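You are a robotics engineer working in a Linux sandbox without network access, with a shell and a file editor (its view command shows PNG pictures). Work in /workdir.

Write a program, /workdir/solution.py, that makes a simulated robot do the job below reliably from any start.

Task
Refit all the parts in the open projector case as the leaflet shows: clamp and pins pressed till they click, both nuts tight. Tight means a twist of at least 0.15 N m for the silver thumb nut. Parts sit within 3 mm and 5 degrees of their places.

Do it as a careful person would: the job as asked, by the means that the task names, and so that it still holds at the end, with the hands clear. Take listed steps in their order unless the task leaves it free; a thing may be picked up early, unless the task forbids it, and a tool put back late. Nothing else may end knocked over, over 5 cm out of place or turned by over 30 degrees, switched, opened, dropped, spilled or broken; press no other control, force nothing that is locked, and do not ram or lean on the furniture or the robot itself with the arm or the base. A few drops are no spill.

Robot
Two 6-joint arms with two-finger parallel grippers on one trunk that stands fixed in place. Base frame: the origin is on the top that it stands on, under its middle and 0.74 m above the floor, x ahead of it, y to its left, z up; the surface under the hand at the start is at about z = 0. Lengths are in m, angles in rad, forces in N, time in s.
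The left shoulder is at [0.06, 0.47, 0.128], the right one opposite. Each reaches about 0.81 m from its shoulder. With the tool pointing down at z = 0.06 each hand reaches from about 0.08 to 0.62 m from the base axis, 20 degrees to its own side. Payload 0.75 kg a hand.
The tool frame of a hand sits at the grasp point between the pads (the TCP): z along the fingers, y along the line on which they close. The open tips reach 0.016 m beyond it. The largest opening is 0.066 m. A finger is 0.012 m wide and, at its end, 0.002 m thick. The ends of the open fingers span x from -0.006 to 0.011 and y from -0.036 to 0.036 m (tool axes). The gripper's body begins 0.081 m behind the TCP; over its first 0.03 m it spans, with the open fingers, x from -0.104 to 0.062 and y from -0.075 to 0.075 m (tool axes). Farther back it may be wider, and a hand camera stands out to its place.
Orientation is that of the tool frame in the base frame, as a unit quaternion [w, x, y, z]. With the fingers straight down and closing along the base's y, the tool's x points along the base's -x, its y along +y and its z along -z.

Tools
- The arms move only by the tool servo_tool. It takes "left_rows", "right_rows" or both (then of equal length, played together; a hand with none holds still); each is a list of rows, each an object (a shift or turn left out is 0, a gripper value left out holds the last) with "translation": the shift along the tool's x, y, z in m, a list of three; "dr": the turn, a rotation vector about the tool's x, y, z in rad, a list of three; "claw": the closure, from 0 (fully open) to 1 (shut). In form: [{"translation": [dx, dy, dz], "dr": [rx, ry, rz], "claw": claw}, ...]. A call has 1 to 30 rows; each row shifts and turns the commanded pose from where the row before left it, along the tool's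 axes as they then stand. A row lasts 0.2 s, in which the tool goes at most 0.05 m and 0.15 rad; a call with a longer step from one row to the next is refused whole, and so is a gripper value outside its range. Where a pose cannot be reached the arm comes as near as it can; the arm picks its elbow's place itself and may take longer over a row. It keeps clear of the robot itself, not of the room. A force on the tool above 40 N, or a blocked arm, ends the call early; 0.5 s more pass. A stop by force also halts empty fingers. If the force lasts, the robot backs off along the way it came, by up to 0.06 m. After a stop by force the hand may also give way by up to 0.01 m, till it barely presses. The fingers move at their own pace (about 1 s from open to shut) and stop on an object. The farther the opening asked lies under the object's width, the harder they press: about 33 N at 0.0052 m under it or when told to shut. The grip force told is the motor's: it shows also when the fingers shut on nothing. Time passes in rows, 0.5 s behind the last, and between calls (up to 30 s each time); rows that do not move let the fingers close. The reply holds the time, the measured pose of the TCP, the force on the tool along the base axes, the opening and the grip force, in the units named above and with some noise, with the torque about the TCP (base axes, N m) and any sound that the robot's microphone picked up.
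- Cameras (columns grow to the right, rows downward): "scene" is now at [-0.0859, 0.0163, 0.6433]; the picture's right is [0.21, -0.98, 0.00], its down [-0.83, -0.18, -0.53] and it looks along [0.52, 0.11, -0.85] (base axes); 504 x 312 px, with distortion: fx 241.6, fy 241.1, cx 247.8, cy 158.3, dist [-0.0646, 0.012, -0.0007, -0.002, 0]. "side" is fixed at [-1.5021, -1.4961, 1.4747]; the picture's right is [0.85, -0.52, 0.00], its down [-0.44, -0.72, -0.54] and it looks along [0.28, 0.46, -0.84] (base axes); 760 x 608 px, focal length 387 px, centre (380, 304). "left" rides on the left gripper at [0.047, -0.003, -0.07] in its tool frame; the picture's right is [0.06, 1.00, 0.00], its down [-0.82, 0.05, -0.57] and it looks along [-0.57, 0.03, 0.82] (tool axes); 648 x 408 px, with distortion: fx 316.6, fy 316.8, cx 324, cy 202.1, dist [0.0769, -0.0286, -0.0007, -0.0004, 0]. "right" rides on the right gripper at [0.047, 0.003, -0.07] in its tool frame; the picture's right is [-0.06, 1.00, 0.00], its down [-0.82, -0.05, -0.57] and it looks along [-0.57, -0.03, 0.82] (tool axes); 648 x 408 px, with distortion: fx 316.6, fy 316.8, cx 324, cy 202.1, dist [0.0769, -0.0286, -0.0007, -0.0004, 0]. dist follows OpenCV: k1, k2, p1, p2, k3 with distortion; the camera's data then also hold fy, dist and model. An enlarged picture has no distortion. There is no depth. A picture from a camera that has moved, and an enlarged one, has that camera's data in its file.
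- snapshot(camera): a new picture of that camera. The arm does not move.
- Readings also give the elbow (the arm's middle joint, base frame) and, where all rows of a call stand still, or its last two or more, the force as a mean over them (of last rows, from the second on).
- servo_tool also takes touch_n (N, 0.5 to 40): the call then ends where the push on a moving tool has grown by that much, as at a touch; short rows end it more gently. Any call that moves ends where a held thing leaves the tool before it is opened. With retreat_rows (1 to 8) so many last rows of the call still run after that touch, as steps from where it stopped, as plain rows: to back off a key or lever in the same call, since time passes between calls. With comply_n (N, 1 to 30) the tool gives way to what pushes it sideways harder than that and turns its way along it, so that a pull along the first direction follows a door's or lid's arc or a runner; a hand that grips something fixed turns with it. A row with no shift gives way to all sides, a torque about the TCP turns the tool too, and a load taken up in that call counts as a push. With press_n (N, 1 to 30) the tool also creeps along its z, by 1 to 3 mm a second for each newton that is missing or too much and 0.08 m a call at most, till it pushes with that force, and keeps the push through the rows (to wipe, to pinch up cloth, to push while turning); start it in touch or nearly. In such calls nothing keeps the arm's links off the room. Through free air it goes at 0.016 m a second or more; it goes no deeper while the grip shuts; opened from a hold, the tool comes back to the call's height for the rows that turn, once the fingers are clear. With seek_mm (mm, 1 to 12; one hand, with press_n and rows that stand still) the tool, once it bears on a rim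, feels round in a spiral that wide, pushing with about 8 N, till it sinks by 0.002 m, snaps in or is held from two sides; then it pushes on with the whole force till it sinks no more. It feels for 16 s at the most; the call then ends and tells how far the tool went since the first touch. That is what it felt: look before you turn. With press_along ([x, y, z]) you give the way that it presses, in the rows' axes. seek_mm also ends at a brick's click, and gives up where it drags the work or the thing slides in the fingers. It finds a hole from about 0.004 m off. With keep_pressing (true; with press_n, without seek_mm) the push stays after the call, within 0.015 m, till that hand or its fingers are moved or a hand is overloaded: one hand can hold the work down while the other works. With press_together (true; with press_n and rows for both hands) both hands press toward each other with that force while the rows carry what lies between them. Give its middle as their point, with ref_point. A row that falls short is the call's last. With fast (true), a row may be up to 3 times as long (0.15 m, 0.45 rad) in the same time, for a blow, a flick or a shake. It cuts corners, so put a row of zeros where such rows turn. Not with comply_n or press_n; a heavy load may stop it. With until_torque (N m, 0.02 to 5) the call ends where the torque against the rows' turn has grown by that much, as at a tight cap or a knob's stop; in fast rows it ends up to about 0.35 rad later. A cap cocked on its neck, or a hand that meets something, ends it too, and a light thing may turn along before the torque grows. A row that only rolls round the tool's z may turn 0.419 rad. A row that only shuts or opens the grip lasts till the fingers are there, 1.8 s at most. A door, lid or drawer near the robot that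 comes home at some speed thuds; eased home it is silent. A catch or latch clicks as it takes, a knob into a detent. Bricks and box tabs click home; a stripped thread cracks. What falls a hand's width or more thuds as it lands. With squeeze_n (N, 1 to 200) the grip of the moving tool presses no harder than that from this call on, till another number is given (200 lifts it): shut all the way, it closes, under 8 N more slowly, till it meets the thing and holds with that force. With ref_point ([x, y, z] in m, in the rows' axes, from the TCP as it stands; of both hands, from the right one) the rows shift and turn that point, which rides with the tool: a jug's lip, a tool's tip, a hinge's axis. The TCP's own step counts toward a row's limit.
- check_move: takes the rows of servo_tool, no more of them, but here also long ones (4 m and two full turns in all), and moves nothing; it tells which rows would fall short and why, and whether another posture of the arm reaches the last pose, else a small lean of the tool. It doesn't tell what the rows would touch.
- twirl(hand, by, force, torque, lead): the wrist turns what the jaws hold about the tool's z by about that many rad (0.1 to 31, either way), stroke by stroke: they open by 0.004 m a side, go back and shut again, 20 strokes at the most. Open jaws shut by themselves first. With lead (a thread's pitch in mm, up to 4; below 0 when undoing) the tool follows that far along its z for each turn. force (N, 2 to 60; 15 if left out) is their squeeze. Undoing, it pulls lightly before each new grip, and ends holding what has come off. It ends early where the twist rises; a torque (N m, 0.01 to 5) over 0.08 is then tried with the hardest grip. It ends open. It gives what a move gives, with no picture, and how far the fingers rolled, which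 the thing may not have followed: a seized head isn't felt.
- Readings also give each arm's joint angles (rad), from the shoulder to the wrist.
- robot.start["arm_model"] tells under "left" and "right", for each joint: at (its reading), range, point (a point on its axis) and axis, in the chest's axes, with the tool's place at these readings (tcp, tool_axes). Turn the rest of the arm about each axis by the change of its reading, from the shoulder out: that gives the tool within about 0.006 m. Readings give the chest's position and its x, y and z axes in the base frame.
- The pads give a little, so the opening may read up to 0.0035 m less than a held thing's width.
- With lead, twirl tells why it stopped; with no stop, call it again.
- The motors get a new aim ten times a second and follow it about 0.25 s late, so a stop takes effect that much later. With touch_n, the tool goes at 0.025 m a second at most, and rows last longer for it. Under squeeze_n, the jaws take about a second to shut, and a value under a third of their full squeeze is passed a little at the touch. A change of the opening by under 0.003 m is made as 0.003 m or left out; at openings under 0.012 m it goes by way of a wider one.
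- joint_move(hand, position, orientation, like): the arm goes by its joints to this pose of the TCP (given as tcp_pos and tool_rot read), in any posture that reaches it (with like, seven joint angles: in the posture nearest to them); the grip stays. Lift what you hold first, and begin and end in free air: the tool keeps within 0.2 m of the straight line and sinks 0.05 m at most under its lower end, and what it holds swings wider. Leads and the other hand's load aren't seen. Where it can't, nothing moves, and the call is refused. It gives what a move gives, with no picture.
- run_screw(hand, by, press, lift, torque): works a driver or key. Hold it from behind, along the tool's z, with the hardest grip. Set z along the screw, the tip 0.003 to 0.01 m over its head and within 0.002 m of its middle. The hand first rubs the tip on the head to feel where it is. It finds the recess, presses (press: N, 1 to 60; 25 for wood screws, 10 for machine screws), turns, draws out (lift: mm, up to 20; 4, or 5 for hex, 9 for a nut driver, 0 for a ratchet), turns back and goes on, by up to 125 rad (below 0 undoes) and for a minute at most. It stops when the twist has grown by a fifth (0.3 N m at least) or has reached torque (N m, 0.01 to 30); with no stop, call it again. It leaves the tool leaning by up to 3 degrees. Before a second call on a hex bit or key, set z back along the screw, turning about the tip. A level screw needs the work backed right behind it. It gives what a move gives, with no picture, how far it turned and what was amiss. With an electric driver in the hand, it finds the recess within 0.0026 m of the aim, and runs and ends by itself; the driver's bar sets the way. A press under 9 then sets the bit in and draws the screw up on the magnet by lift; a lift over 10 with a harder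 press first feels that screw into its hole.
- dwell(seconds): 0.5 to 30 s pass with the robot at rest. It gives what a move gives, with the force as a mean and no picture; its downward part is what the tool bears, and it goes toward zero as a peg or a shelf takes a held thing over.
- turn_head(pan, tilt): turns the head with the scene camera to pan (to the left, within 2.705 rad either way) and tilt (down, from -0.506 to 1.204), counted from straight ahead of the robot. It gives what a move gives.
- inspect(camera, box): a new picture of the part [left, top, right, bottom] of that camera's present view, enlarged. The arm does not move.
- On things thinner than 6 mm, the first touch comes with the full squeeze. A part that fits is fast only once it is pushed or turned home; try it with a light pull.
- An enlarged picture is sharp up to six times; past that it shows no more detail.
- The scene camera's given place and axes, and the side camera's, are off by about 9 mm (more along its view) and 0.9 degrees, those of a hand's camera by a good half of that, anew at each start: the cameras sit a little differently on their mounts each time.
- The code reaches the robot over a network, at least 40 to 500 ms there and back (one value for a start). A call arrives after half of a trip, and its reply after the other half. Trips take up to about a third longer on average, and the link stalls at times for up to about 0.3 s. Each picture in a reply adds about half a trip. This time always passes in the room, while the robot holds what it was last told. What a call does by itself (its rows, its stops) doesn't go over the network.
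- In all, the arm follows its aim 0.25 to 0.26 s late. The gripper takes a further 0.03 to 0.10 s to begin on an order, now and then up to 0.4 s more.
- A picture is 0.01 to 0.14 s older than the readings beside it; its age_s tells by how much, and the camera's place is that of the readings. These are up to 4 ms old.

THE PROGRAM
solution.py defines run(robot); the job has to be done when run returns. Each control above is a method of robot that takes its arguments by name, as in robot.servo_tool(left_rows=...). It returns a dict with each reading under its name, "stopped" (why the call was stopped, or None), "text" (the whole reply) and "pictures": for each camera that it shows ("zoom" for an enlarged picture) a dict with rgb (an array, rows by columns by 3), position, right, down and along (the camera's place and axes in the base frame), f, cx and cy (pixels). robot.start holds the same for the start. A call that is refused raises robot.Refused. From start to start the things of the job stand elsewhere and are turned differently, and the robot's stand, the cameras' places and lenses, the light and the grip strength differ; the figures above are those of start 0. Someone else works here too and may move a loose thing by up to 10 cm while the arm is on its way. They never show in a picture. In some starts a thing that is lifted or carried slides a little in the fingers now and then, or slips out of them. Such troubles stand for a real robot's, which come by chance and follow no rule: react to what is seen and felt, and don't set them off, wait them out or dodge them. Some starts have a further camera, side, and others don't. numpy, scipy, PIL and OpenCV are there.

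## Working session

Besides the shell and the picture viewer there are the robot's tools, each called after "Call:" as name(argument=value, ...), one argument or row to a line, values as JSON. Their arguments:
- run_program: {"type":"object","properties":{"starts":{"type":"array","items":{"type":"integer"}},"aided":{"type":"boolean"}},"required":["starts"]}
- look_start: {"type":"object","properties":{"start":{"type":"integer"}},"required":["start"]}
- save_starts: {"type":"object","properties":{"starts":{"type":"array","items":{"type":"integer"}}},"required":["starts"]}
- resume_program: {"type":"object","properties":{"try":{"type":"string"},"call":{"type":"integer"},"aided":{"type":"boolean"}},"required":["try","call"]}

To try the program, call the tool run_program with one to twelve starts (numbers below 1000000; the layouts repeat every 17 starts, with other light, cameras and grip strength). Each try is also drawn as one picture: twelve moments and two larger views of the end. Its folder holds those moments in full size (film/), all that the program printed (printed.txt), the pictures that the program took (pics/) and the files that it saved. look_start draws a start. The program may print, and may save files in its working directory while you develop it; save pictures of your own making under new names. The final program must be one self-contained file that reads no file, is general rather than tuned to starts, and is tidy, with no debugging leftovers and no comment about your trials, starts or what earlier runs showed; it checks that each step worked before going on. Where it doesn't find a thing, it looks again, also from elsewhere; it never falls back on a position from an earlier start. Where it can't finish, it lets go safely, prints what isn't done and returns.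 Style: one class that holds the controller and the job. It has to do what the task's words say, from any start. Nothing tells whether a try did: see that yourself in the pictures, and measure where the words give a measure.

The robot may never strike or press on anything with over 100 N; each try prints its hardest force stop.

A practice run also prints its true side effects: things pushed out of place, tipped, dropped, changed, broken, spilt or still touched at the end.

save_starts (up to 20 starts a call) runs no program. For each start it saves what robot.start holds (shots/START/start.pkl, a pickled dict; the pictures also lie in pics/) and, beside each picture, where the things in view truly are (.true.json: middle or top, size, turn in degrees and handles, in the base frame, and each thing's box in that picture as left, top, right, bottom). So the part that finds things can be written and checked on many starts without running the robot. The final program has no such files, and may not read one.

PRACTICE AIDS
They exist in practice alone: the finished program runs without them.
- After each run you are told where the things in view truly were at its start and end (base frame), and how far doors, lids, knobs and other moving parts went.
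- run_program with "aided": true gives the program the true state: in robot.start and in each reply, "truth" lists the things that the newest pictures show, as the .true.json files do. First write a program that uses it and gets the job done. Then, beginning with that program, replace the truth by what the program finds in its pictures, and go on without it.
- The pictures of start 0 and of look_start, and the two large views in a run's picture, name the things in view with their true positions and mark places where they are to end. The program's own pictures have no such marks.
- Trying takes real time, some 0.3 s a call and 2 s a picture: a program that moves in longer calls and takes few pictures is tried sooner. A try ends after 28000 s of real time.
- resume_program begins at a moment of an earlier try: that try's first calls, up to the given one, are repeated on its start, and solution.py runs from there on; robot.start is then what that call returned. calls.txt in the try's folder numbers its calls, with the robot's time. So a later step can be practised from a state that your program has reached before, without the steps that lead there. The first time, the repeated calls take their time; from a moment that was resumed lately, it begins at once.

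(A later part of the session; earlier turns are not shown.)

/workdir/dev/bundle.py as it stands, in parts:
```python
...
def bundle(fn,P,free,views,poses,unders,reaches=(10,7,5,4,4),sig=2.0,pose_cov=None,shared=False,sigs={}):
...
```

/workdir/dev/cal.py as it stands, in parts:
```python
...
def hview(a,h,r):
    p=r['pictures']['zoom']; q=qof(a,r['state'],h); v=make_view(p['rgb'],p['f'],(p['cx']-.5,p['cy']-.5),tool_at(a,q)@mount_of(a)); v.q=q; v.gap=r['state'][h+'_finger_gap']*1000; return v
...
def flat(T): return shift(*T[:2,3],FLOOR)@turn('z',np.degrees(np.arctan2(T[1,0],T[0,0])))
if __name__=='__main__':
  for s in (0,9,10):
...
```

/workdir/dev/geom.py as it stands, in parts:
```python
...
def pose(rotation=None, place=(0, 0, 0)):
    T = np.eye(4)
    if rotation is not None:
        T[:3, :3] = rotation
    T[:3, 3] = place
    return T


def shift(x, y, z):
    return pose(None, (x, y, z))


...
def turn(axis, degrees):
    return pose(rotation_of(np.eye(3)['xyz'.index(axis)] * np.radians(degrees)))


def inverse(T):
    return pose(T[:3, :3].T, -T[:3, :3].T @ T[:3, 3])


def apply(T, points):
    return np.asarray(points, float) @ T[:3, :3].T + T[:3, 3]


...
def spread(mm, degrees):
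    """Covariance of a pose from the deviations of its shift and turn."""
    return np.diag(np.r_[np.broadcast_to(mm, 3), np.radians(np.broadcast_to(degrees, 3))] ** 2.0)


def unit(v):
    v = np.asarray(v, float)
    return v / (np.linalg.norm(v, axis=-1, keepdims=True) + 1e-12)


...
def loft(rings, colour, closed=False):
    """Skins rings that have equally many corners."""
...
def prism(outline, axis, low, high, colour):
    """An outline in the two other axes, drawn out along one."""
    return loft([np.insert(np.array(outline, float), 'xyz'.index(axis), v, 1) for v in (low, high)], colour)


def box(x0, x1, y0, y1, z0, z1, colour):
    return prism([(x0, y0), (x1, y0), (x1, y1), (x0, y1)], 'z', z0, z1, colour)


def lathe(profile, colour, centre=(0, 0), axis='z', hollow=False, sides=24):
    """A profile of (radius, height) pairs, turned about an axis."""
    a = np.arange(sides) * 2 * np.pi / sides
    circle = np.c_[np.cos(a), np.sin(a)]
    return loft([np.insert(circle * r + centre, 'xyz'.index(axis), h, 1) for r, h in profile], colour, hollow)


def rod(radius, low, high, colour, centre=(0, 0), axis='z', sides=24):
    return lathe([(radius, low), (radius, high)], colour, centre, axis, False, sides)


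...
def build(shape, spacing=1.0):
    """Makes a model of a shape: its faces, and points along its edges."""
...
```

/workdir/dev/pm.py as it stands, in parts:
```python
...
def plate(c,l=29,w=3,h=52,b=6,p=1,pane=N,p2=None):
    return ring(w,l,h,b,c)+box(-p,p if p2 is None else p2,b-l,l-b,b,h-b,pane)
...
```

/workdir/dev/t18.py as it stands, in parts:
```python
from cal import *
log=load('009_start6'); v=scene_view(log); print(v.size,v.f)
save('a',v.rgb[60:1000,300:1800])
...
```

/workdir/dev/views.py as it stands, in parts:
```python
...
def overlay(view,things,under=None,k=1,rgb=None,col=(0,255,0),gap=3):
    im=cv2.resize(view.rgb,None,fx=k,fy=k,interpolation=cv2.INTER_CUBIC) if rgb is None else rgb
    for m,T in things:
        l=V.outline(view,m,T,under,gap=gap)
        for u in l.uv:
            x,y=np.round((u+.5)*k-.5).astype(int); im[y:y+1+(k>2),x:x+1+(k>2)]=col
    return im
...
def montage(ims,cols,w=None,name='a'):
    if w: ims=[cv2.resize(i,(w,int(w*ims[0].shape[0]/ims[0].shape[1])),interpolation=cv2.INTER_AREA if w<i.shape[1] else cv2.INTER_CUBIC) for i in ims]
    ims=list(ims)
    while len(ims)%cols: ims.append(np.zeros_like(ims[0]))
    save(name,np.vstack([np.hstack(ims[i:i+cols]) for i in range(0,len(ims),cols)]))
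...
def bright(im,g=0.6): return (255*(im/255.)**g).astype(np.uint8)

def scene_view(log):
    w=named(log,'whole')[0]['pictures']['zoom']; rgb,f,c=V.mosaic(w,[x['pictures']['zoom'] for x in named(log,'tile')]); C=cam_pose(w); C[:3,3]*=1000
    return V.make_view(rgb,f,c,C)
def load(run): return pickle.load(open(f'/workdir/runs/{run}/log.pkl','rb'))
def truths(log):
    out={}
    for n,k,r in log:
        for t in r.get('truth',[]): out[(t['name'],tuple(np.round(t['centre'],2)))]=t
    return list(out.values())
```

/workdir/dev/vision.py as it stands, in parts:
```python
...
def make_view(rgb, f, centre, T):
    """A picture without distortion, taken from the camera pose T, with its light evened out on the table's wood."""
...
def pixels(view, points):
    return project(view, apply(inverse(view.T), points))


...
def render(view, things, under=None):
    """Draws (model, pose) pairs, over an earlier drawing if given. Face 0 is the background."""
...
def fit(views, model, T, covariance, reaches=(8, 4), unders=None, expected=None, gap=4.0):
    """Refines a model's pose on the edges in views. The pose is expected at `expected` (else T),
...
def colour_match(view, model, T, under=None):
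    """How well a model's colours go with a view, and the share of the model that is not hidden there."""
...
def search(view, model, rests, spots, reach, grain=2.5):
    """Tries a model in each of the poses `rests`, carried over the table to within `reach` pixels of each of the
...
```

View /workdir/v/a.png

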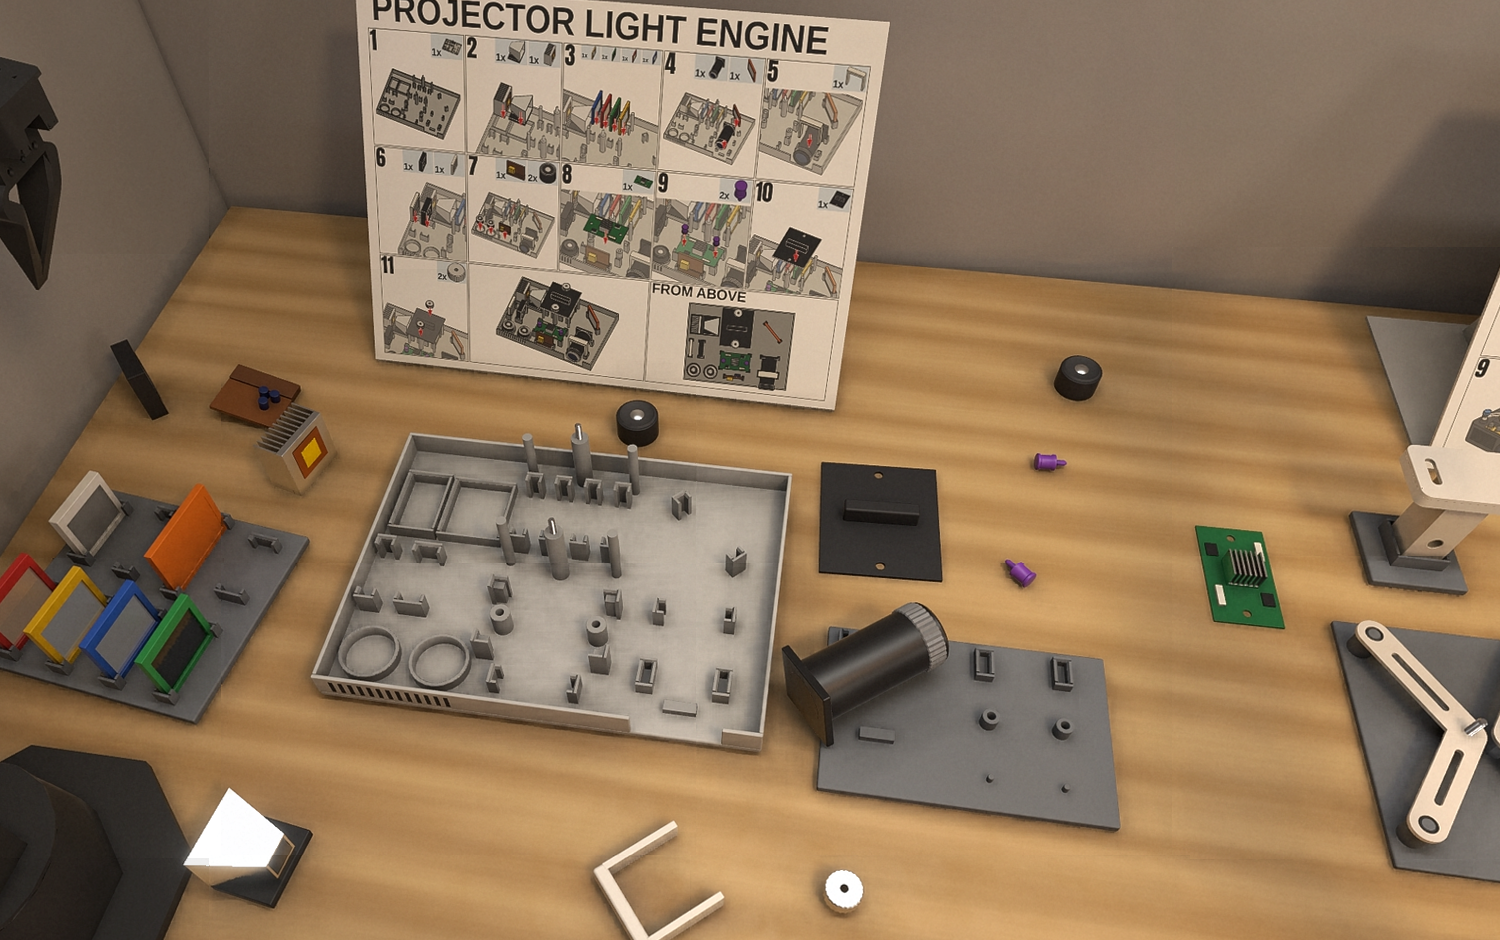

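```bash
cd /workdir/dev; cat > pf.py <<'E'
from cal import *
from bundle import bundle
import inspect as I, sys
def lying(model,down):
    hull=ConvexHull(model.corners); k=(hull.equations[:,:3]@unit(down)).argmax(); n=hull.equations[k,:3]
    R=Rotation.align_vectors([(0,0,-1)],[n])[0].as_matrix()
    return pose(R,(0,0,-hull.equations[k,3]))
def photos(run,name):
    log=load(run); W,A=pickle.load(open(f'../runs/{run}/cal.pkl','rb')); out=[]
    for n,k,r in log:
        if r.get('name')==name: out.append(hview(A[k['camera']],k['camera'],r))
    return out
def defaults(fn): return {k:v.default for k,v in I.signature(fn).parameters.items() if isinstance(v.default,(int,float))}
def locate(views,m,downs,z=0,step=8,span=360,loose=False):
    rs=[shift(0,0,z)@turn('z',a)@lying(m,d) for d in downs for a in range(0,span,step)]
    cands=[]
    for v in views[:3]:
        c=search(v,m,rs,np.array([v.size/2.]),110,1.5)
        for s,T in c[:4]:
            r=fit([v],m,T,spread(4,4),(14,8,5)); r.T=shift(0,0,0)@r.T
            rr=[fit([u],m,r.T,spread(4,1.5),(30,16,8,5)) for u in views]
            cands.append((np.mean([x.score*(.3+colour_match(u,m,x.T)[0]) for x,u in zip(rr,views)]),rr))
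    rr=max(cands,key=lambda c:c[0])[1]; best=max(rr,key=lambda r:r.score)
    T=fit(views,m,best.T,spread(3,3),(20,12,8)).T
    rr=[max((a,fit([u],m,T,spread(2.5,.7),(24,14,8,5))),key=lambda r:r.score) for a,u in zip(rr,views)]
    return [r.T for r in rr],[round(float(r.score),2) for r in rr]
def crop(v,m,T,size=(400,300),g=.6):
    uv=pixels(v,apply(T,m.corners)); lo,hi=uv.min(0),uv.max(0); k=min(np.array(size)/(hi-lo)*.9); c=(lo+hi)/2
    rgb=cv2.warpAffine(v.rgb,np.array([[k,0,size[0]/2-k*c[0]],[0,k,size[1]/2-k*c[1]]]),size,flags=cv2.INTER_CUBIC)
    u=Record(rgb=rgb,f=v.f*k,centre=(v.centre-c)*k+np.array(size)/2,size=np.array(size),T=v.T)
    return overlay(u,[(m,T)],rgb=bright(rgb,g),gap=4)
def colours(views,poses,m):
    acc={}
    for v,T in zip(views,poses):
        d=render(v,[(m,T)]); f=d.face; ok=(cv2.erode(f.astype(np.float32),np.ones((3,3)))==cv2.dilate(f.astype(np.float32),np.ones((3,3))))&(f>0)
        for k in range(len(m.palette)):
            sel=ok&(m.kinds[f-1]==k); acc.setdefault(k,[]).append(np.exp(v.light[sel])-20)
    for k,a in acc.items():
        a=np.concatenate(a)
        if len(a): print('   ',m.palette[k],len(a),[np.percentile(a,p,axis=0).round().astype(int).tolist() for p in (15,50,85)])
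def run(fn,views,downs,fixed=(),z=0,span=360,show=4,P=None,sig=1.,reaches=(8,6,5,4,4),minscore=.25,g=.6):
    P=P or defaults(fn); m=build(fn(**P),.7); poses,sc=locate(views,m,downs,z,span=span); print(fn.__name__,sc)
    keep=[i for i,s in enumerate(sc) if s>minscore]; views=[views[i] for i in keep]; poses=[poses[i] for i in keep]
    import io,contextlib
    b=io.StringIO()
    with contextlib.redirect_stdout(b): P,poses=bundle(fn,P,[k for k in P if k not in fixed],views,poses,[None]*len(views),reaches=reaches,sig=sig,pose_cov=spread(1,.3))
    print('\n'.join('  '+l for l in b.getvalue().splitlines()[-2:])); m=build(fn(**P),.4); colours(views,poses,m)
    print('   low z',[round(float(apply(T,m.corners)[:,2].min()),1) for T in poses])
    idx=np.linspace(0,len(views)-1,show).round().astype(int)
    return [crop(views[i],m,poses[i],g=g) for i in idx]
E
cat > t19.py <<'E'
from pf import *
import pm
from pm import *
def lamp(x1=15,pl=6,ft=1.7,base=3,ow=15,oh=16,oz=27,ot=1,yw=7,yh=8,yt=2.2,fy=26,fx=-15):
    s=box(x1-pl,x1,-26,26,0,50,N)+box(-15,x1-pl,-26,26,0,base,N)
    for y in np.linspace(-fy,fy-ft,11): s+=box(fx,x1-pl,y,y+ft,base,50,N)
    return s+box(x1,x1+ot,-ow,ow,oz-oh,oz+oh,(150,75,25))+box(x1+ot,x1+yt,-yw,yw,oz-yh,oz+yh,(230,180,10))
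def power(t=2,fh=17,fw=4,cr=4,ch=11,y1=-17,z1=23,y2=-7,z2=23,y3=-12,z3=34):
    B=(130,75,50)
    s=box(-t,t,-29,29,fh,52,B)+box(-fw,fw,-29,29,0,fh,B)+box(-11,-t,6,22,20,34,(220,180,30))
    for y,z in((y1,z1),(y2,z2),(y3,z3)): s+=rod(cr,t,ch,(50,50,85),(y,z),'x',16)
    return s
def mirror(l=36,w=3,b=6,p=1,p2=2.5): return plate((230,110,20),l,w,52,b,p,N,p2)
def red(l=29,w=3,b=6,p=1): return plate((190,35,25),l,w,52,b,p,N)
def filt(l=26,w=4,b=6,p=2): return plate((215,205,195),l,w,50,b,p,(130,120,115))
R='007_start6'; D=[(0,0,-1)]
ims=run(lamp,photos(R,'lamp'),D)+run(power,photos(R,'power'),[(-1,0,.2)])+run(mirror,photos(R,'mirror'),D,['l'],8)+run(red,photos(R,'red'),D,['l'],8,180)
montage(ims,4)
E
time python t19.py
```

```text
lamp [0.82, 0.69, 0.57, 0.59, 0.76, 0.66, 0.63, 0.72]
  reach 4 score 0.810 8419
  x1=13.56 pl=6.35 ft=1.70 base=0.26 ow=16.05 oh=16.16 oz=27.84 ot=0.87 yw=9.16 yh=8.89 yt=1.64 fy=26.24 fx=-14.98
    (nan, nan, nan) 285603 [[35, 29, 22], [136, 111, 70], [202, 194, 181]]
    (150, 75, 25) 13101 [[136, 64, 16], [149, 72, 21], [156, 81, 35]]
    (230, 180, 10) 6590 [[246, 184, 1], [253, 190, 4], [259, 198, 18]]
   low z [-0.6, -0.3, -0.4, -0.5, -0.6, -0.5, -0.6, -0.2]
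power [0.79, 0.83, 0.82, 0.73, 0.77, 0.74, 0.78, 0.74]
  reach 4 score 0.785 3347
  t=1.99 fh=16.92 fw=4.11 cr=4.09 ch=10.94 y1=-17.08 z1=22.94 y2=-7.09 z2=22.96 y3=-12.06 z3=34.01
    (130, 75, 50) 421444 [[100, 62, 37], [124, 80, 52], [145, 96, 68]]
    (50, 50, 85) 27379 [[27, 15, 20], [56, 58, 88], [99, 95, 109]]
   low z [-0.4, -0.4, -0.1, -0.3, -0.9, -0.4, 0.2, -0.1]
mirror [0.96, 0.57, 0.54, 0.55, 0.67, 0.6, 0.59, 0.65]
  reach 4 score 0.696 3258
  w=2.89 b=4.39 p=1.32 p2=2.16
    (230, 110, 20) 94797 [[92, 39, 16], [201, 97, 31], [237, 116, 56]]
    (nan, nan, nan) 92355 [[47, 40, 20], [164, 75, 29], [208, 94, 46]]
   low z [14.2, 6.7, 7.4, 7.8, 8.3, 7.7, 7.6, 8.7]
red [0.69, 0.6, 0.57, 0.89, 0.64, 0.82]
  reach 4 score 0.698 1872
  w=2.82 b=6.10 p=0.94
    (190, 35, 25) 77925 [[91, 29, 23], [195, 55, 46], [241, 86, 75]]
    (nan, nan, nan) 32738 [[98, 71, 54], [152, 96, 80], [165, 128, 106]]
   low z [7.7, 9.0, 7.1, 7.6, 10.3, 8.2]
real	0m17.100s
user	0m18.306s
sys	0m0.287s
```

View /workdir/v/a.png

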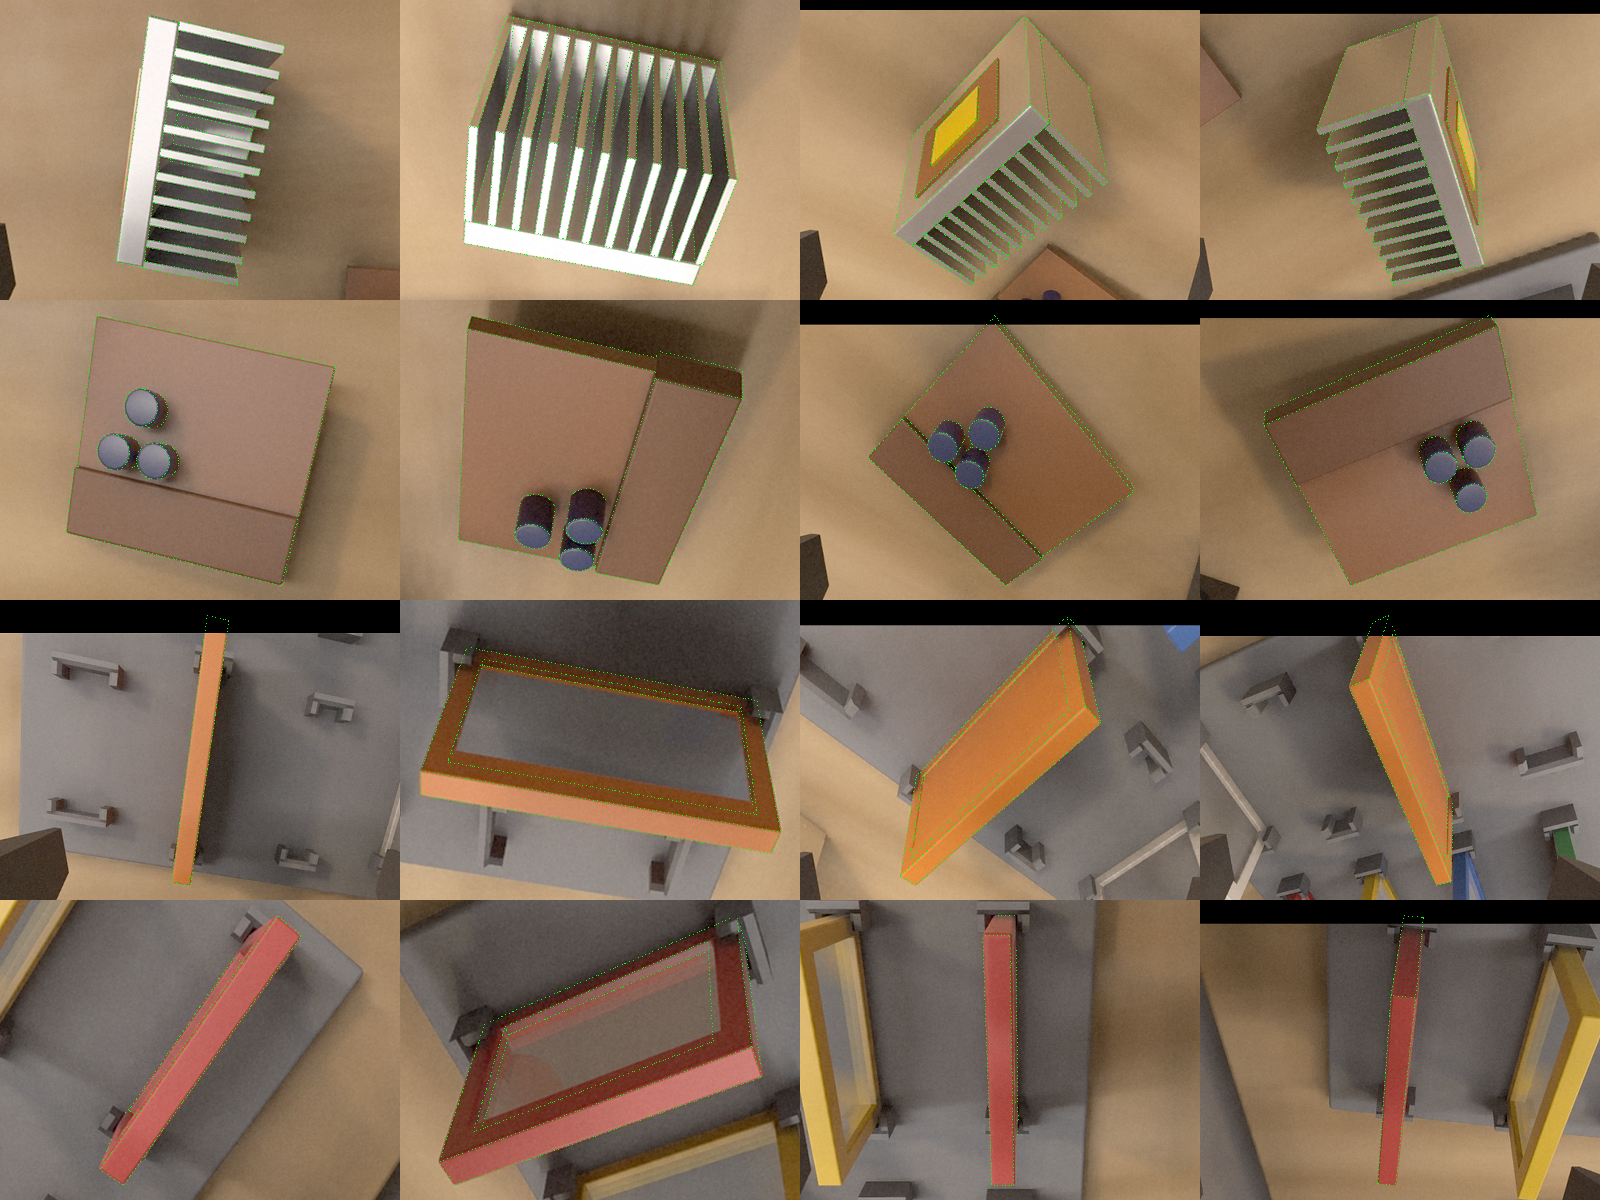

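```bash
cd /workdir/dev; cat > t20.py <<'E'
from pf import *
from pm import *
import pm
def filt(l=26,w=4,b=6,p=2): return plate((215,205,195),l,w,50,b,p,(130,120,115))
def fan(r=23.3,hub=9,hw=6): return pm.fan(r,hub,hw)
R='007_start6'; D=[(0,0,-1)]
ims=run(fan,photos(R,'fan'),D,span=180)+run(filt,photos(R,'filter'),D,['l'],8,180)+run(barrel,photos('010_start0','barrel'),[(0,-.03,-1),(0,-1,0),(0,1,0)],['ft'])+run(clamp,photos(R,'clamp'),[(0,1,0)],['wl'])
montage(ims,4)
ims=run(nut,photos(R,'nut'),D,span=8)+run(cover,photos('010_start0','cover'),D,['x','y'],span=180)+run(pin,photos(R,'pin'),[(1,0,0)])+run(main,photos('010_start0','main'),D,span=180)
montage(ims,4,name='b')
E
time python t20.py
```

```text
fan [0.92, 0.51, 0.55, 0.8, 0.52, 0.8, 0.63, 0.64]
  reach 4 score 0.644 2675
  r=23.62 hub=8.98 hw=4.69
    (45, 43, 42) 223132 [[30, 23, 15], [43, 36, 32], [60, 55, 48]]
   low z [-0.2, -0.9, -0.5, -2.8, -2.4, -0.6, -0.5, -1.3]
filt [0.87, 0.61, 0.58, 0.54, 0.85, 0.58, 0.58, 0.64]
  reach 4 score 0.705 2730
  w=3.96 b=4.79 p=1.88
    (215, 205, 195) 122419 [[113, 99, 81], [252, 232, 204], [301, 276, 251]]
    (130, 120, 115) 57057 [[46, 38, 30], [101, 91, 81], [141, 131, 122]]
   low z [12.5, 7.8, 7.9, 7.7, 6.6, 8.0, 7.9, 9.5]
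barrel [0.42, 0.45, 0.46, 0.27, 0.4, 0.47, 0.51]
  reach 4 score 0.521 1869
  r=23.42 rr=23.23 y0=-84.77? y1=-99.02? rf=20.58 yf=-102.91? ri=18.74
    (45, 43, 42) 194814 [[31, 25, 20], [39, 33, 29], [65, 57, 51]]
    (100, 95, 92) 29566 [[75, 64, 56], [105, 97, 92], [122, 113, 108]]
   low z [-1.1, 1.2, 1.2, 5.7, 1.3, 1.2, -0.3]
clamp [0.71, 0.71, 0.68, 0.66, 0.59]
  reach 4 score 0.848 2422
  o=30.25 i=25.32 h=61.80? b=8.85 w=6.80
    (225, 215, 205) 151490 [[121, 96, 76], [193, 170, 145], [225, 202, 180]]
   low z [0.0, 0.2, 0.3, -0.4, 0.4]
nut [0.24, 0.2, 0.27, 0.39, 0.14, 0.19, 0.12, 0.28]
  reach 4 score 0.386 326
  r=10.87 h=10.33? ri=2.55 c=-0.15
    (nan, nan, nan) 67913 [[145, 132, 105], [269, 250, 219], [279, 273, 263]]
   low z [11.3, 9.5, 14.2]
cover [0.82, 0.8, 0.83, 0.78, 0.73]
  reach 4 score 0.842 1836
  t=2.35 hl=29.27 hw=4.96 hh=17.51? hr=3.72 hy=46.96 hx=-0.03
    (45, 43, 42) 309164 [[41, 38, 36], [49, 45, 43], [58, 53, 50]]
    (nan, nan, nan) 2120 [[33, 25, 17], [85, 66, 45], [101, 79, 56]]
   low z [1.3, -0.6, -1.1, 2.1, 1.0]
pin [0.34, 0.34, 0.36, 0.35, 0.3, 0.38, 0.4, 0.36]
  reach 4 score 0.402 1746
  L=10.36 rs=2.31 tip=2.30 rt=0.96 rb=5.97 r1=6.88 h1=1.71 h2=3.05 h3=12.71 h4=13.83 H=16.66 r2=6.51 c=-0.13
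    (120, 60, 150) 93254 [[75, 36, 71], [106, 52, 113], [128, 74, 141]]
   low z [0.6, -0.4, 0.6, -3.6, 10.8, -0.0, 0.1, -3.9]
main [0.49, 0.52, 0.49, 0.47, 0.48, 0.48, 0.49]
  reach 4 score 0.800 5465
  t=1.74 hx=12.05 hy=12.13 H=17.80 ft=1.34 hb=4.62 hr=3.13 hp=36.10 ax0=-32.13 ax1=-13.96 ay0=16.00 ay1=21.11 ah=4.36 bx0=14.03 bx1=32.17 by0=-21.16 by1=-16.05 bh=4.42 cx0=16.00 cx1=28.28 cy0=12.93 cy1=18.83? ch=2.91? dx0=-28.00 dx1=-15.96 dy0=-19.42? dy1=-9.41? dh=3.12?
    (50, 110, 60) 234001 [[41, 81, 48], [55, 95, 58], [85, 112, 78]]
    (nan, nan, nan) 34701 [[37, 53, 33], [77, 75, 59], [211, 202, 195]]
    (225, 210, 185) 12290 [[194, 176, 150], [208, 187, 160], [223, 201, 172]]
    (70, 65, 60) 11909 [[44, 41, 38], [53, 53, 47], [71, 86, 59]]
   low z [-4.6, -0.9, -1.8, -2.4, -0.2, -1.2, -2.1]
real	0m27.137s
user	0m29.140s
sys	0m0.300s
```

View /workdir/v/a.png

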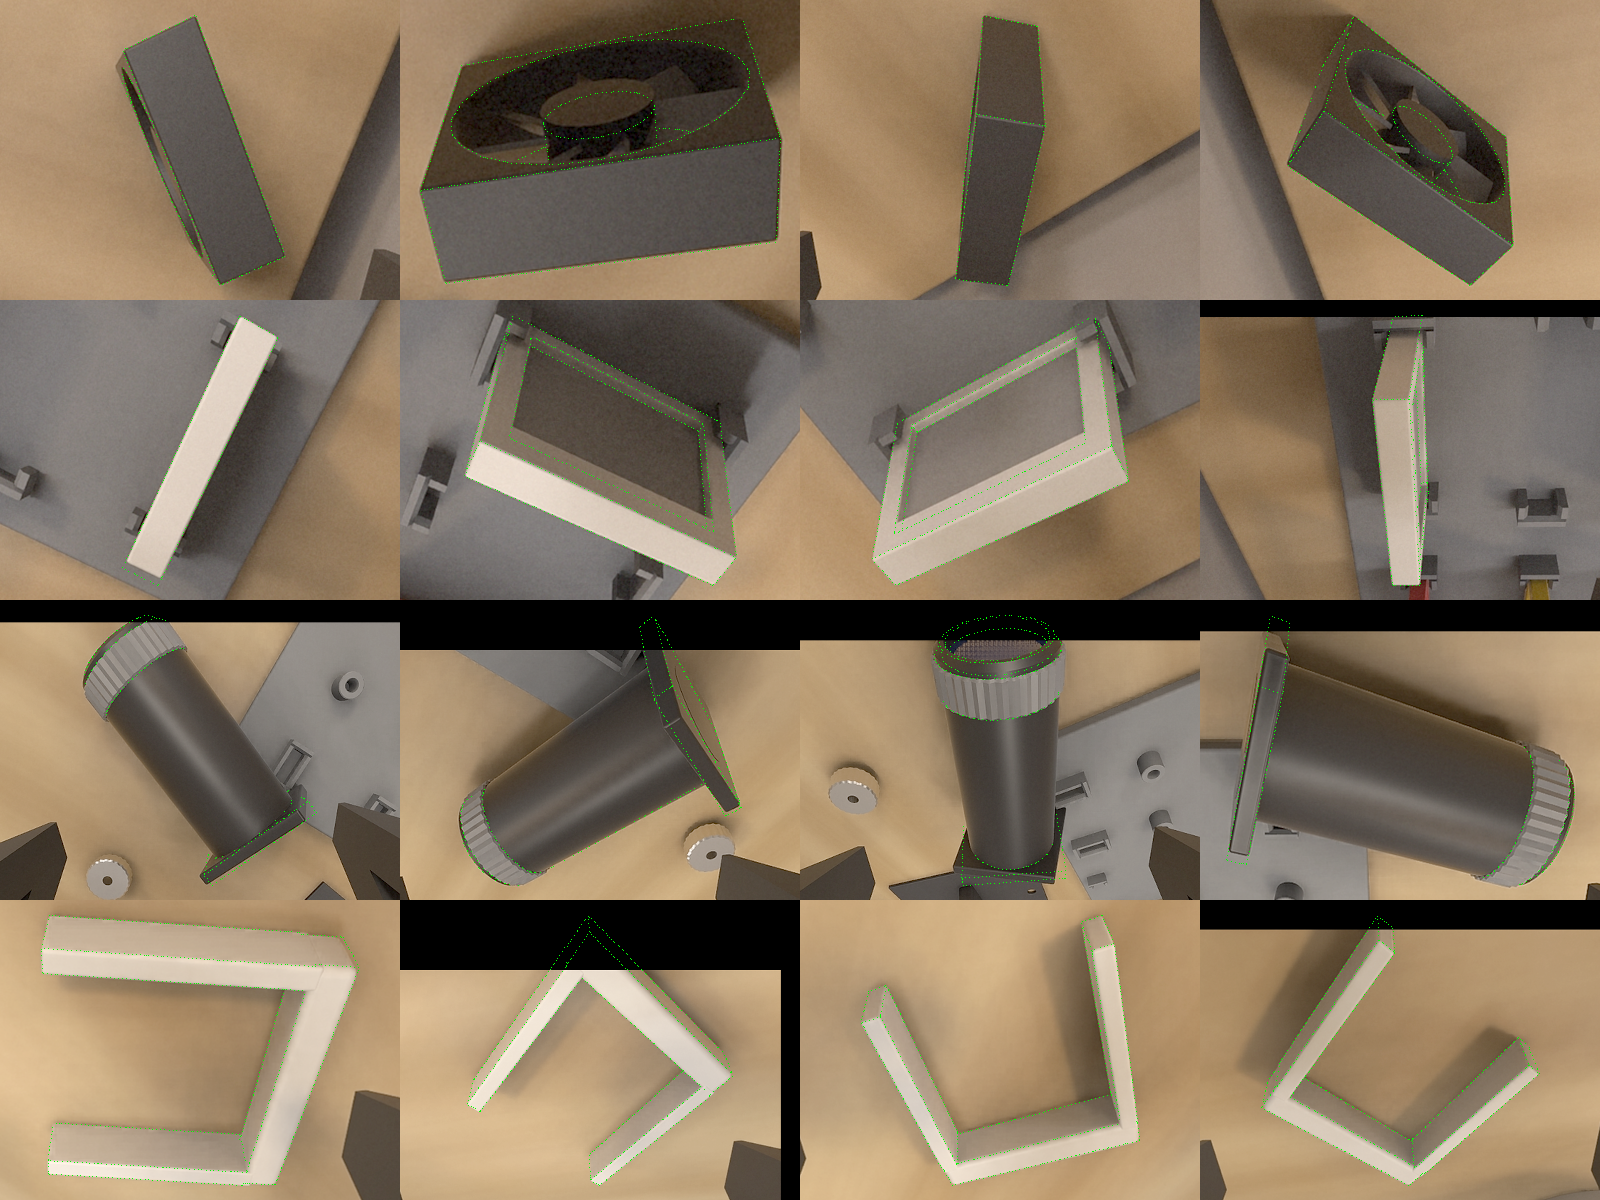

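View /workdir/v/b.png

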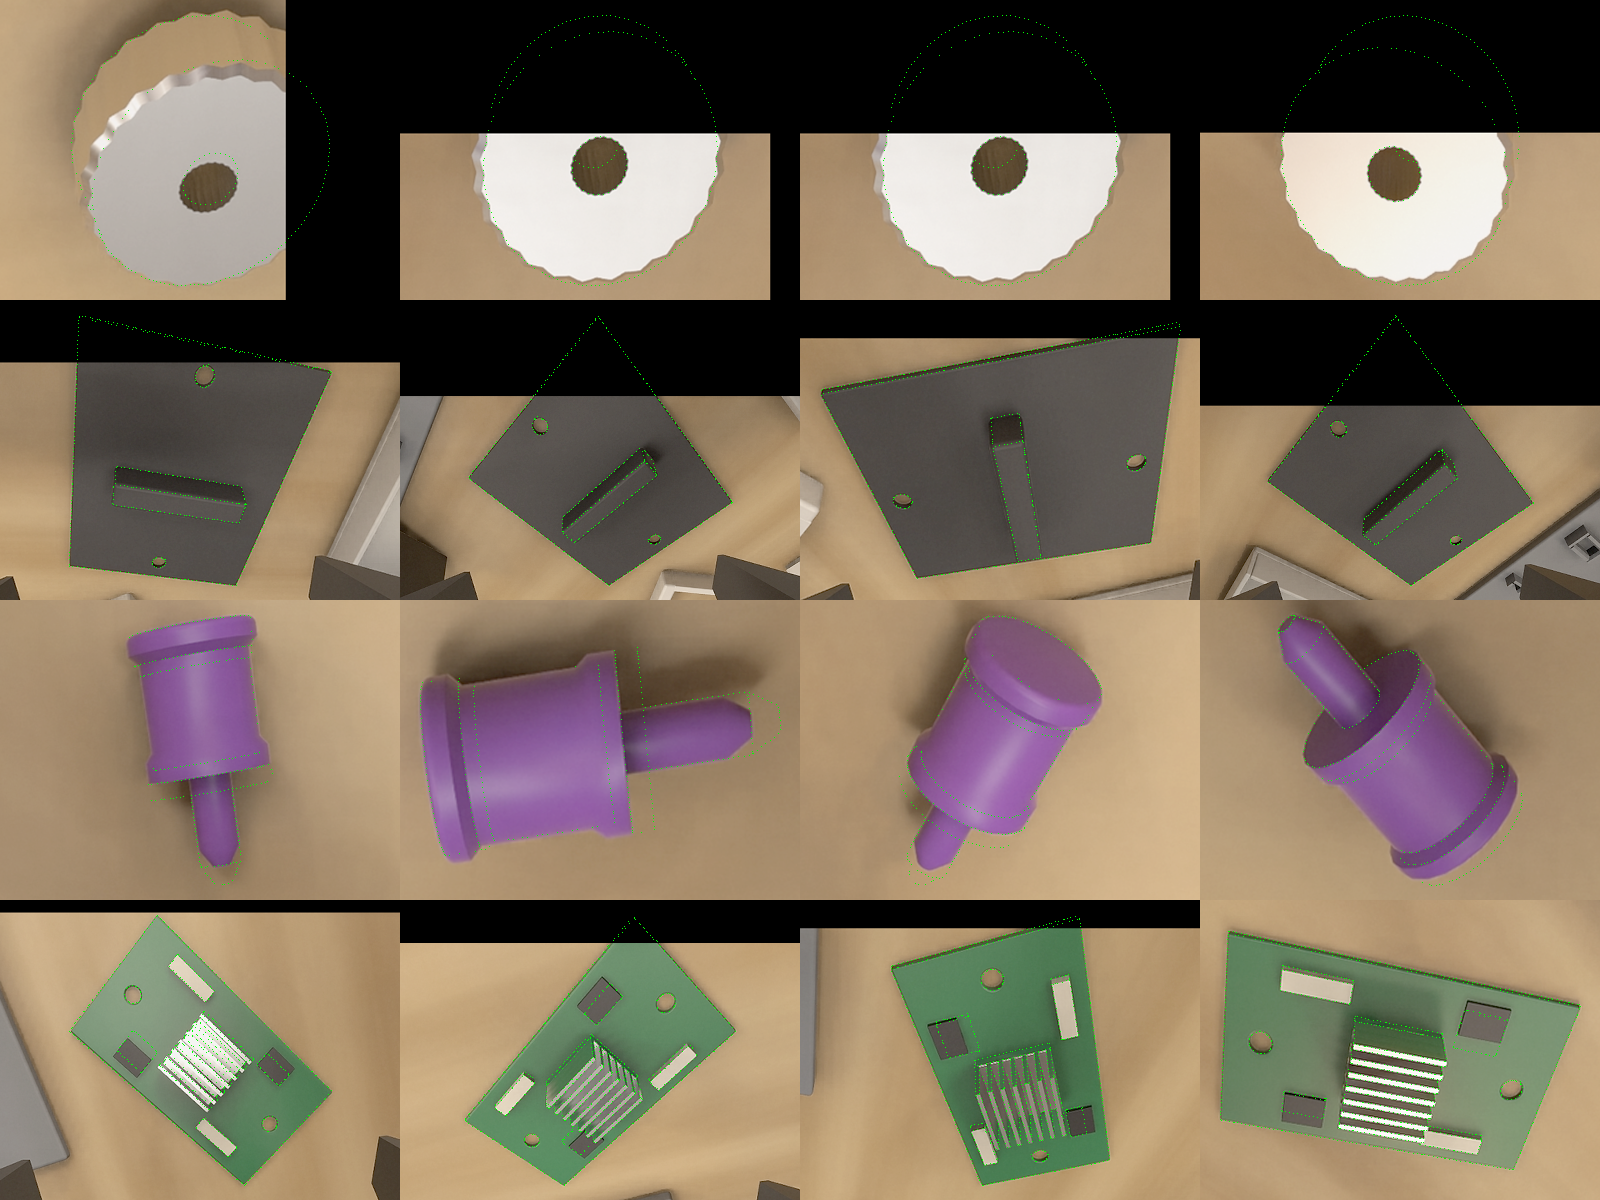

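```bash
cd /workdir/dev; cat >> pf.py <<'E'
def small(vs,k):
    return [make_view(cv2.resize(v.rgb,None,fx=k,fy=k,interpolation=cv2.INTER_AREA),v.f*k,(v.centre+.5)*k-.5,v.T) for v in vs]
E
cat > t21.py <<'E'
from pf import *
from pm import *
import pm
def pin(L=10,rs=2.3,tip=2,rt=1,rb=6,r1=7,h1=1.5,h2=2.5,h3=12,h4=13.3,H=16,r2=7,c=.6): return pm.pin(L,rs,tip,rt,rb,r1,h1,h2,h3,h4,H,r2,c)
def clamp(o=30,i=25,h=61,b=9,w=7):
    return prism([(-o,0),(-i,0),(-i,h-b),(i,h-b),(i,0),(o,0),(o,h),(-o,h)],'y',-w,w,(225,205,185))
def barrel(r=22,rr=23.5,y0=-84,y1=-98,rn=22,rf=20,yf=-102,ri=18,rb=18):
    return box(-27,27,-3,3,0,54,BK)+rod(r,y0,-3,BK,(0,27),'y',48)+rod(rr,y1,y0,(100,95,92),(0,27),'y',48)+lathe([(ri,y1),(rn,y1),(rf,yf),(ri,yf)],BK,(0,27),'y',True,48)
def nut(r=10.8,h=10,ri=2.6,c=.7): return pm.nut(r,h,ri,c)
def funnel(b=6,x0=-22,x1=22,w0=11,w1=26,l0=16,h0=38,l1=6,h1=48,t=1):
    sec=lambda x,w,l,h:[(x,-w,l),(x,w,l),(x,w,h),(x,-w,h)]
    return box(-22,22,-26,26,0,b,BK)+loft([sec(x0,w0,l0,h0),sec(x1,w1,l1,h1),sec(x1,w1-t,l1+t,h1-t),sec(x0,w0-t,l0+t,h0-t)],N,True)
R='007_start6'; D=[(0,0,-1)]
ims=run(pin,small(photos(R,'pin'),.4),[(1,0,0)],minscore=.4)+run(barrel,photos('010_start9','barrel'),[(0,-.03,-1)])
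run(clamp,photos(R,'clamp'),[(0,1,0)],['o']); run(nut,small(photos(R,'nut'),.35),D,span=8)
ims+=run(funnel,photos('010_start0','funnel'),D,g=.9)+run(speaker,small(photos(R,'speaker'),.6),D,['r','h'],span=8,show=2)
ims+=[cv2.resize(v.rgb,(400,300)) for v in photos('010_start0','mat')[:1]+photos('010_start0','rack')[:1]]
montage(ims,4)
E
time python t21.py
```

```text
pin [0.64, 0.59, 0.59, 0.6, 0.61, 0.58, 0.58, 0.61]
  reach 4 score 0.807 720
  L=10.12 rs=2.27 tip=1.81? rt=0.62? rb=6.10 r1=6.83 h1=1.70? h2=3.89? h3=12.31 h4=13.36 H=15.59 r2=6.97 c=0.23
    (120, 60, 150) 4364 [[76, 38, 73], [103, 51, 116], [127, 71, 143]]
   low z [-3.2, -4.3, -2.5, -2.7, -3.1, -4.1, -3.6, -2.7]
barrel [0.65, 0.56, 0.59, 0.55, 0.5, 0.59, 0.64]
  reach 4 score 0.689 1754
  r=23.83 rr=23.70 y0=-85.72 y1=-100.29 rn=23.73? rf=20.88? yf=-104.39? ri=19.53? rb=18.00?
    (45, 43, 42) 215596 [[27, 22, 18], [39, 33, 30], [70, 64, 57]]
    (100, 95, 92) 26795 [[79, 73, 68], [100, 94, 88], [115, 110, 104]]
   low z [-2.2, -3.6, -3.6, -3.1, -2.8, -5.0, -5.0]
clamp [0.66, 0.71, 0.76, 0.68, 0.62]
  reach 4 score 0.808 2456
  i=25.10 h=60.81 b=8.68 w=7.58
    (225, 205, 185) 154158 [[119, 95, 74], [192, 169, 144], [225, 202, 179]]
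   low z [1.1, 1.1, 1.2, 0.7, 1.5]
nut [0.4, 0.68, 0.74, 0.54, 0.61, 0.69, 0.7, 0.54]
  reach 4 score 0.762 553
  r=11.00 h=9.88? ri=2.33 c=0.57
    (nan, nan, nan) 8838 [[131, 107, 67], [161, 149, 142], [276, 271, 262]]
   low z [6.2, 17.4, 17.6, 17.9, 19.0, 17.5, 18.3, 16.5]
funnel [0.83, 0.6, 0.67, 0.51, 0.65, 0.65, 0.62, 0.56, 0.66]
  reach 4 score 0.750 3500
  b=7.08 x0=-22.40 x1=22.19 w0=11.23 w1=26.41 l0=16.80 h0=39.25 l1=7.65 h1=48.65 t=-0.06
    (45, 43, 42) 77451 [[15, 10, 7], [32, 25, 17], [46, 41, 36]]
    (nan, nan, nan) 345416 [[77, 63, 48], [134, 113, 90], [171, 150, 135]]
   low z [-3.6, -3.0, -2.9, -2.9, -3.1, -2.8, -2.7, -2.7, -2.7]
speaker [0.41, 0.36]
  reach 4 score 0.721 451
  c=1.35 ri=16.69 rc=14.41? hc=23.48? rd=6.15 hd=23.06
    (45, 43, 42) 17738 [[39, 30, 22], [50, 45, 41], [61, 56, 53]]
    (175, 170, 165) 3085 [[125, 114, 103], [138, 125, 116], [212, 206, 199]]
   low z [-2.9, -2.9]
real	0m16.113s
user	0m17.411s
sys	0m0.184s
```

View /workdir/v/a.png

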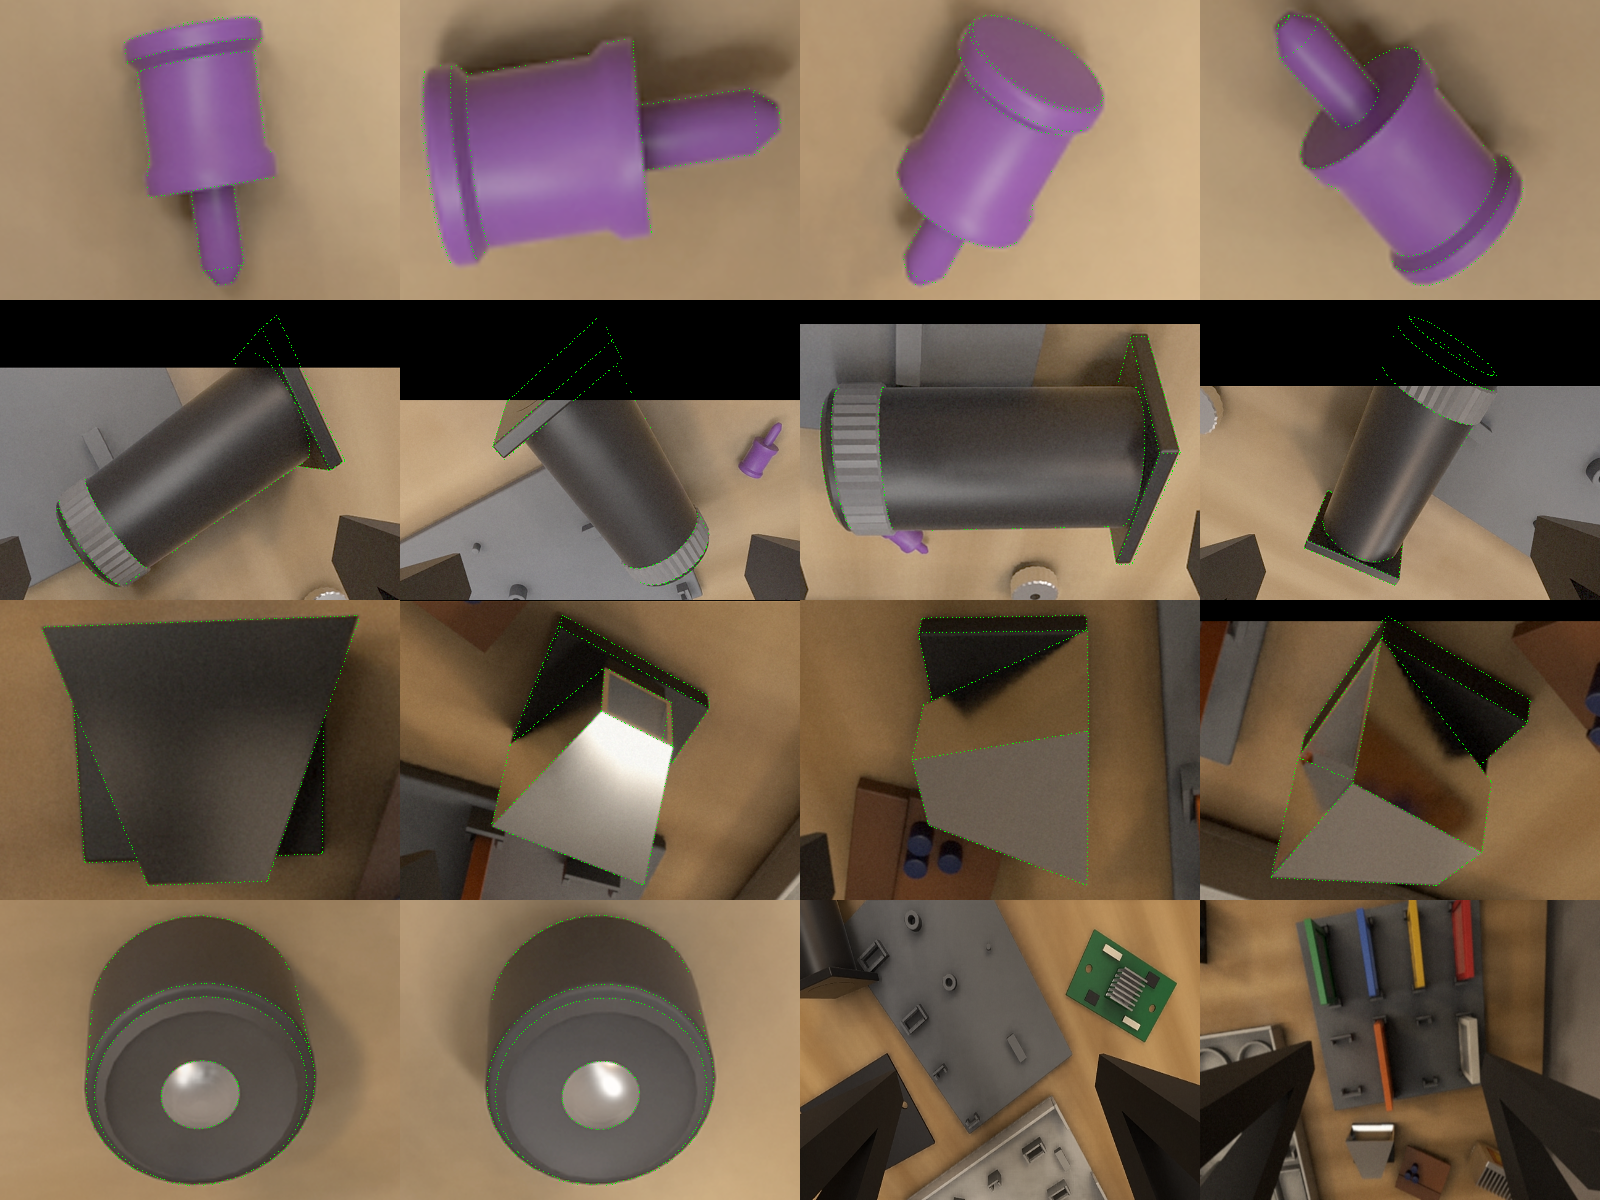

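```bash
cd /workdir/dev; cat > t22.py <<'E'
from pf import *
def ortho(v,T,half,k=3,z=8):
    g=np.stack(np.meshgrid(np.arange(-half[0],half[0],1/k),np.arange(half[1],-half[1],-1/k)),-1); P=apply(T,np.concatenate([g,np.full(g.shape[:2]+(1,),z)],-1))
    im=bright(cv2.remap(v.rgb,pixels(v,P).astype(np.float32),None,cv2.INTER_CUBIC),.8)
    for x in range(-half[0],half[0],20):
        u=int((x+half[0])*k); im[::6,u]=(0,255,255); cv2.putText(im,str(x),(u,12),0,.4,(0,0,0))
    for y in range(-half[1],half[1],20):
        w=min(int((half[1]-y)*k),len(im)-1); im[w,::6]=(0,255,255); cv2.putText(im,str(y),(0,w),0,.4,(0,0,0))
    return im
def world_view(run):
    log=load(run); v=scene_view(log); C=pickle.load(open(f'../runs/{run}/case.pkl','rb')); W=flat(C); v.T=W@inverse(C)@v.T; return v,W,log
if __name__=='__main__':
    v,W,log=world_view('009_start6')
    a=ortho(v,shift(255,-150,0)@turn('z',-90),(120,120))
    tr={t['name']:t for t in truths(load('010_start0'))}; t=tr['blue fresnel lens']; print(t['centre'],t['yaw'])
    vs=photos('010_start0','rack'); b=ortho(vs[0],shift(*(np.array(t['centre'][:2])*1000),0)@turn('z',t['yaw'])@shift(-22,43,0),(120,120))
    montage([a,b],2)
E
time python t22.py
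```

```text
[0.212, 0.395, 0.034] -89.0
real	0m1.548s
user	0m2.286s
sys	0m0.144s
```

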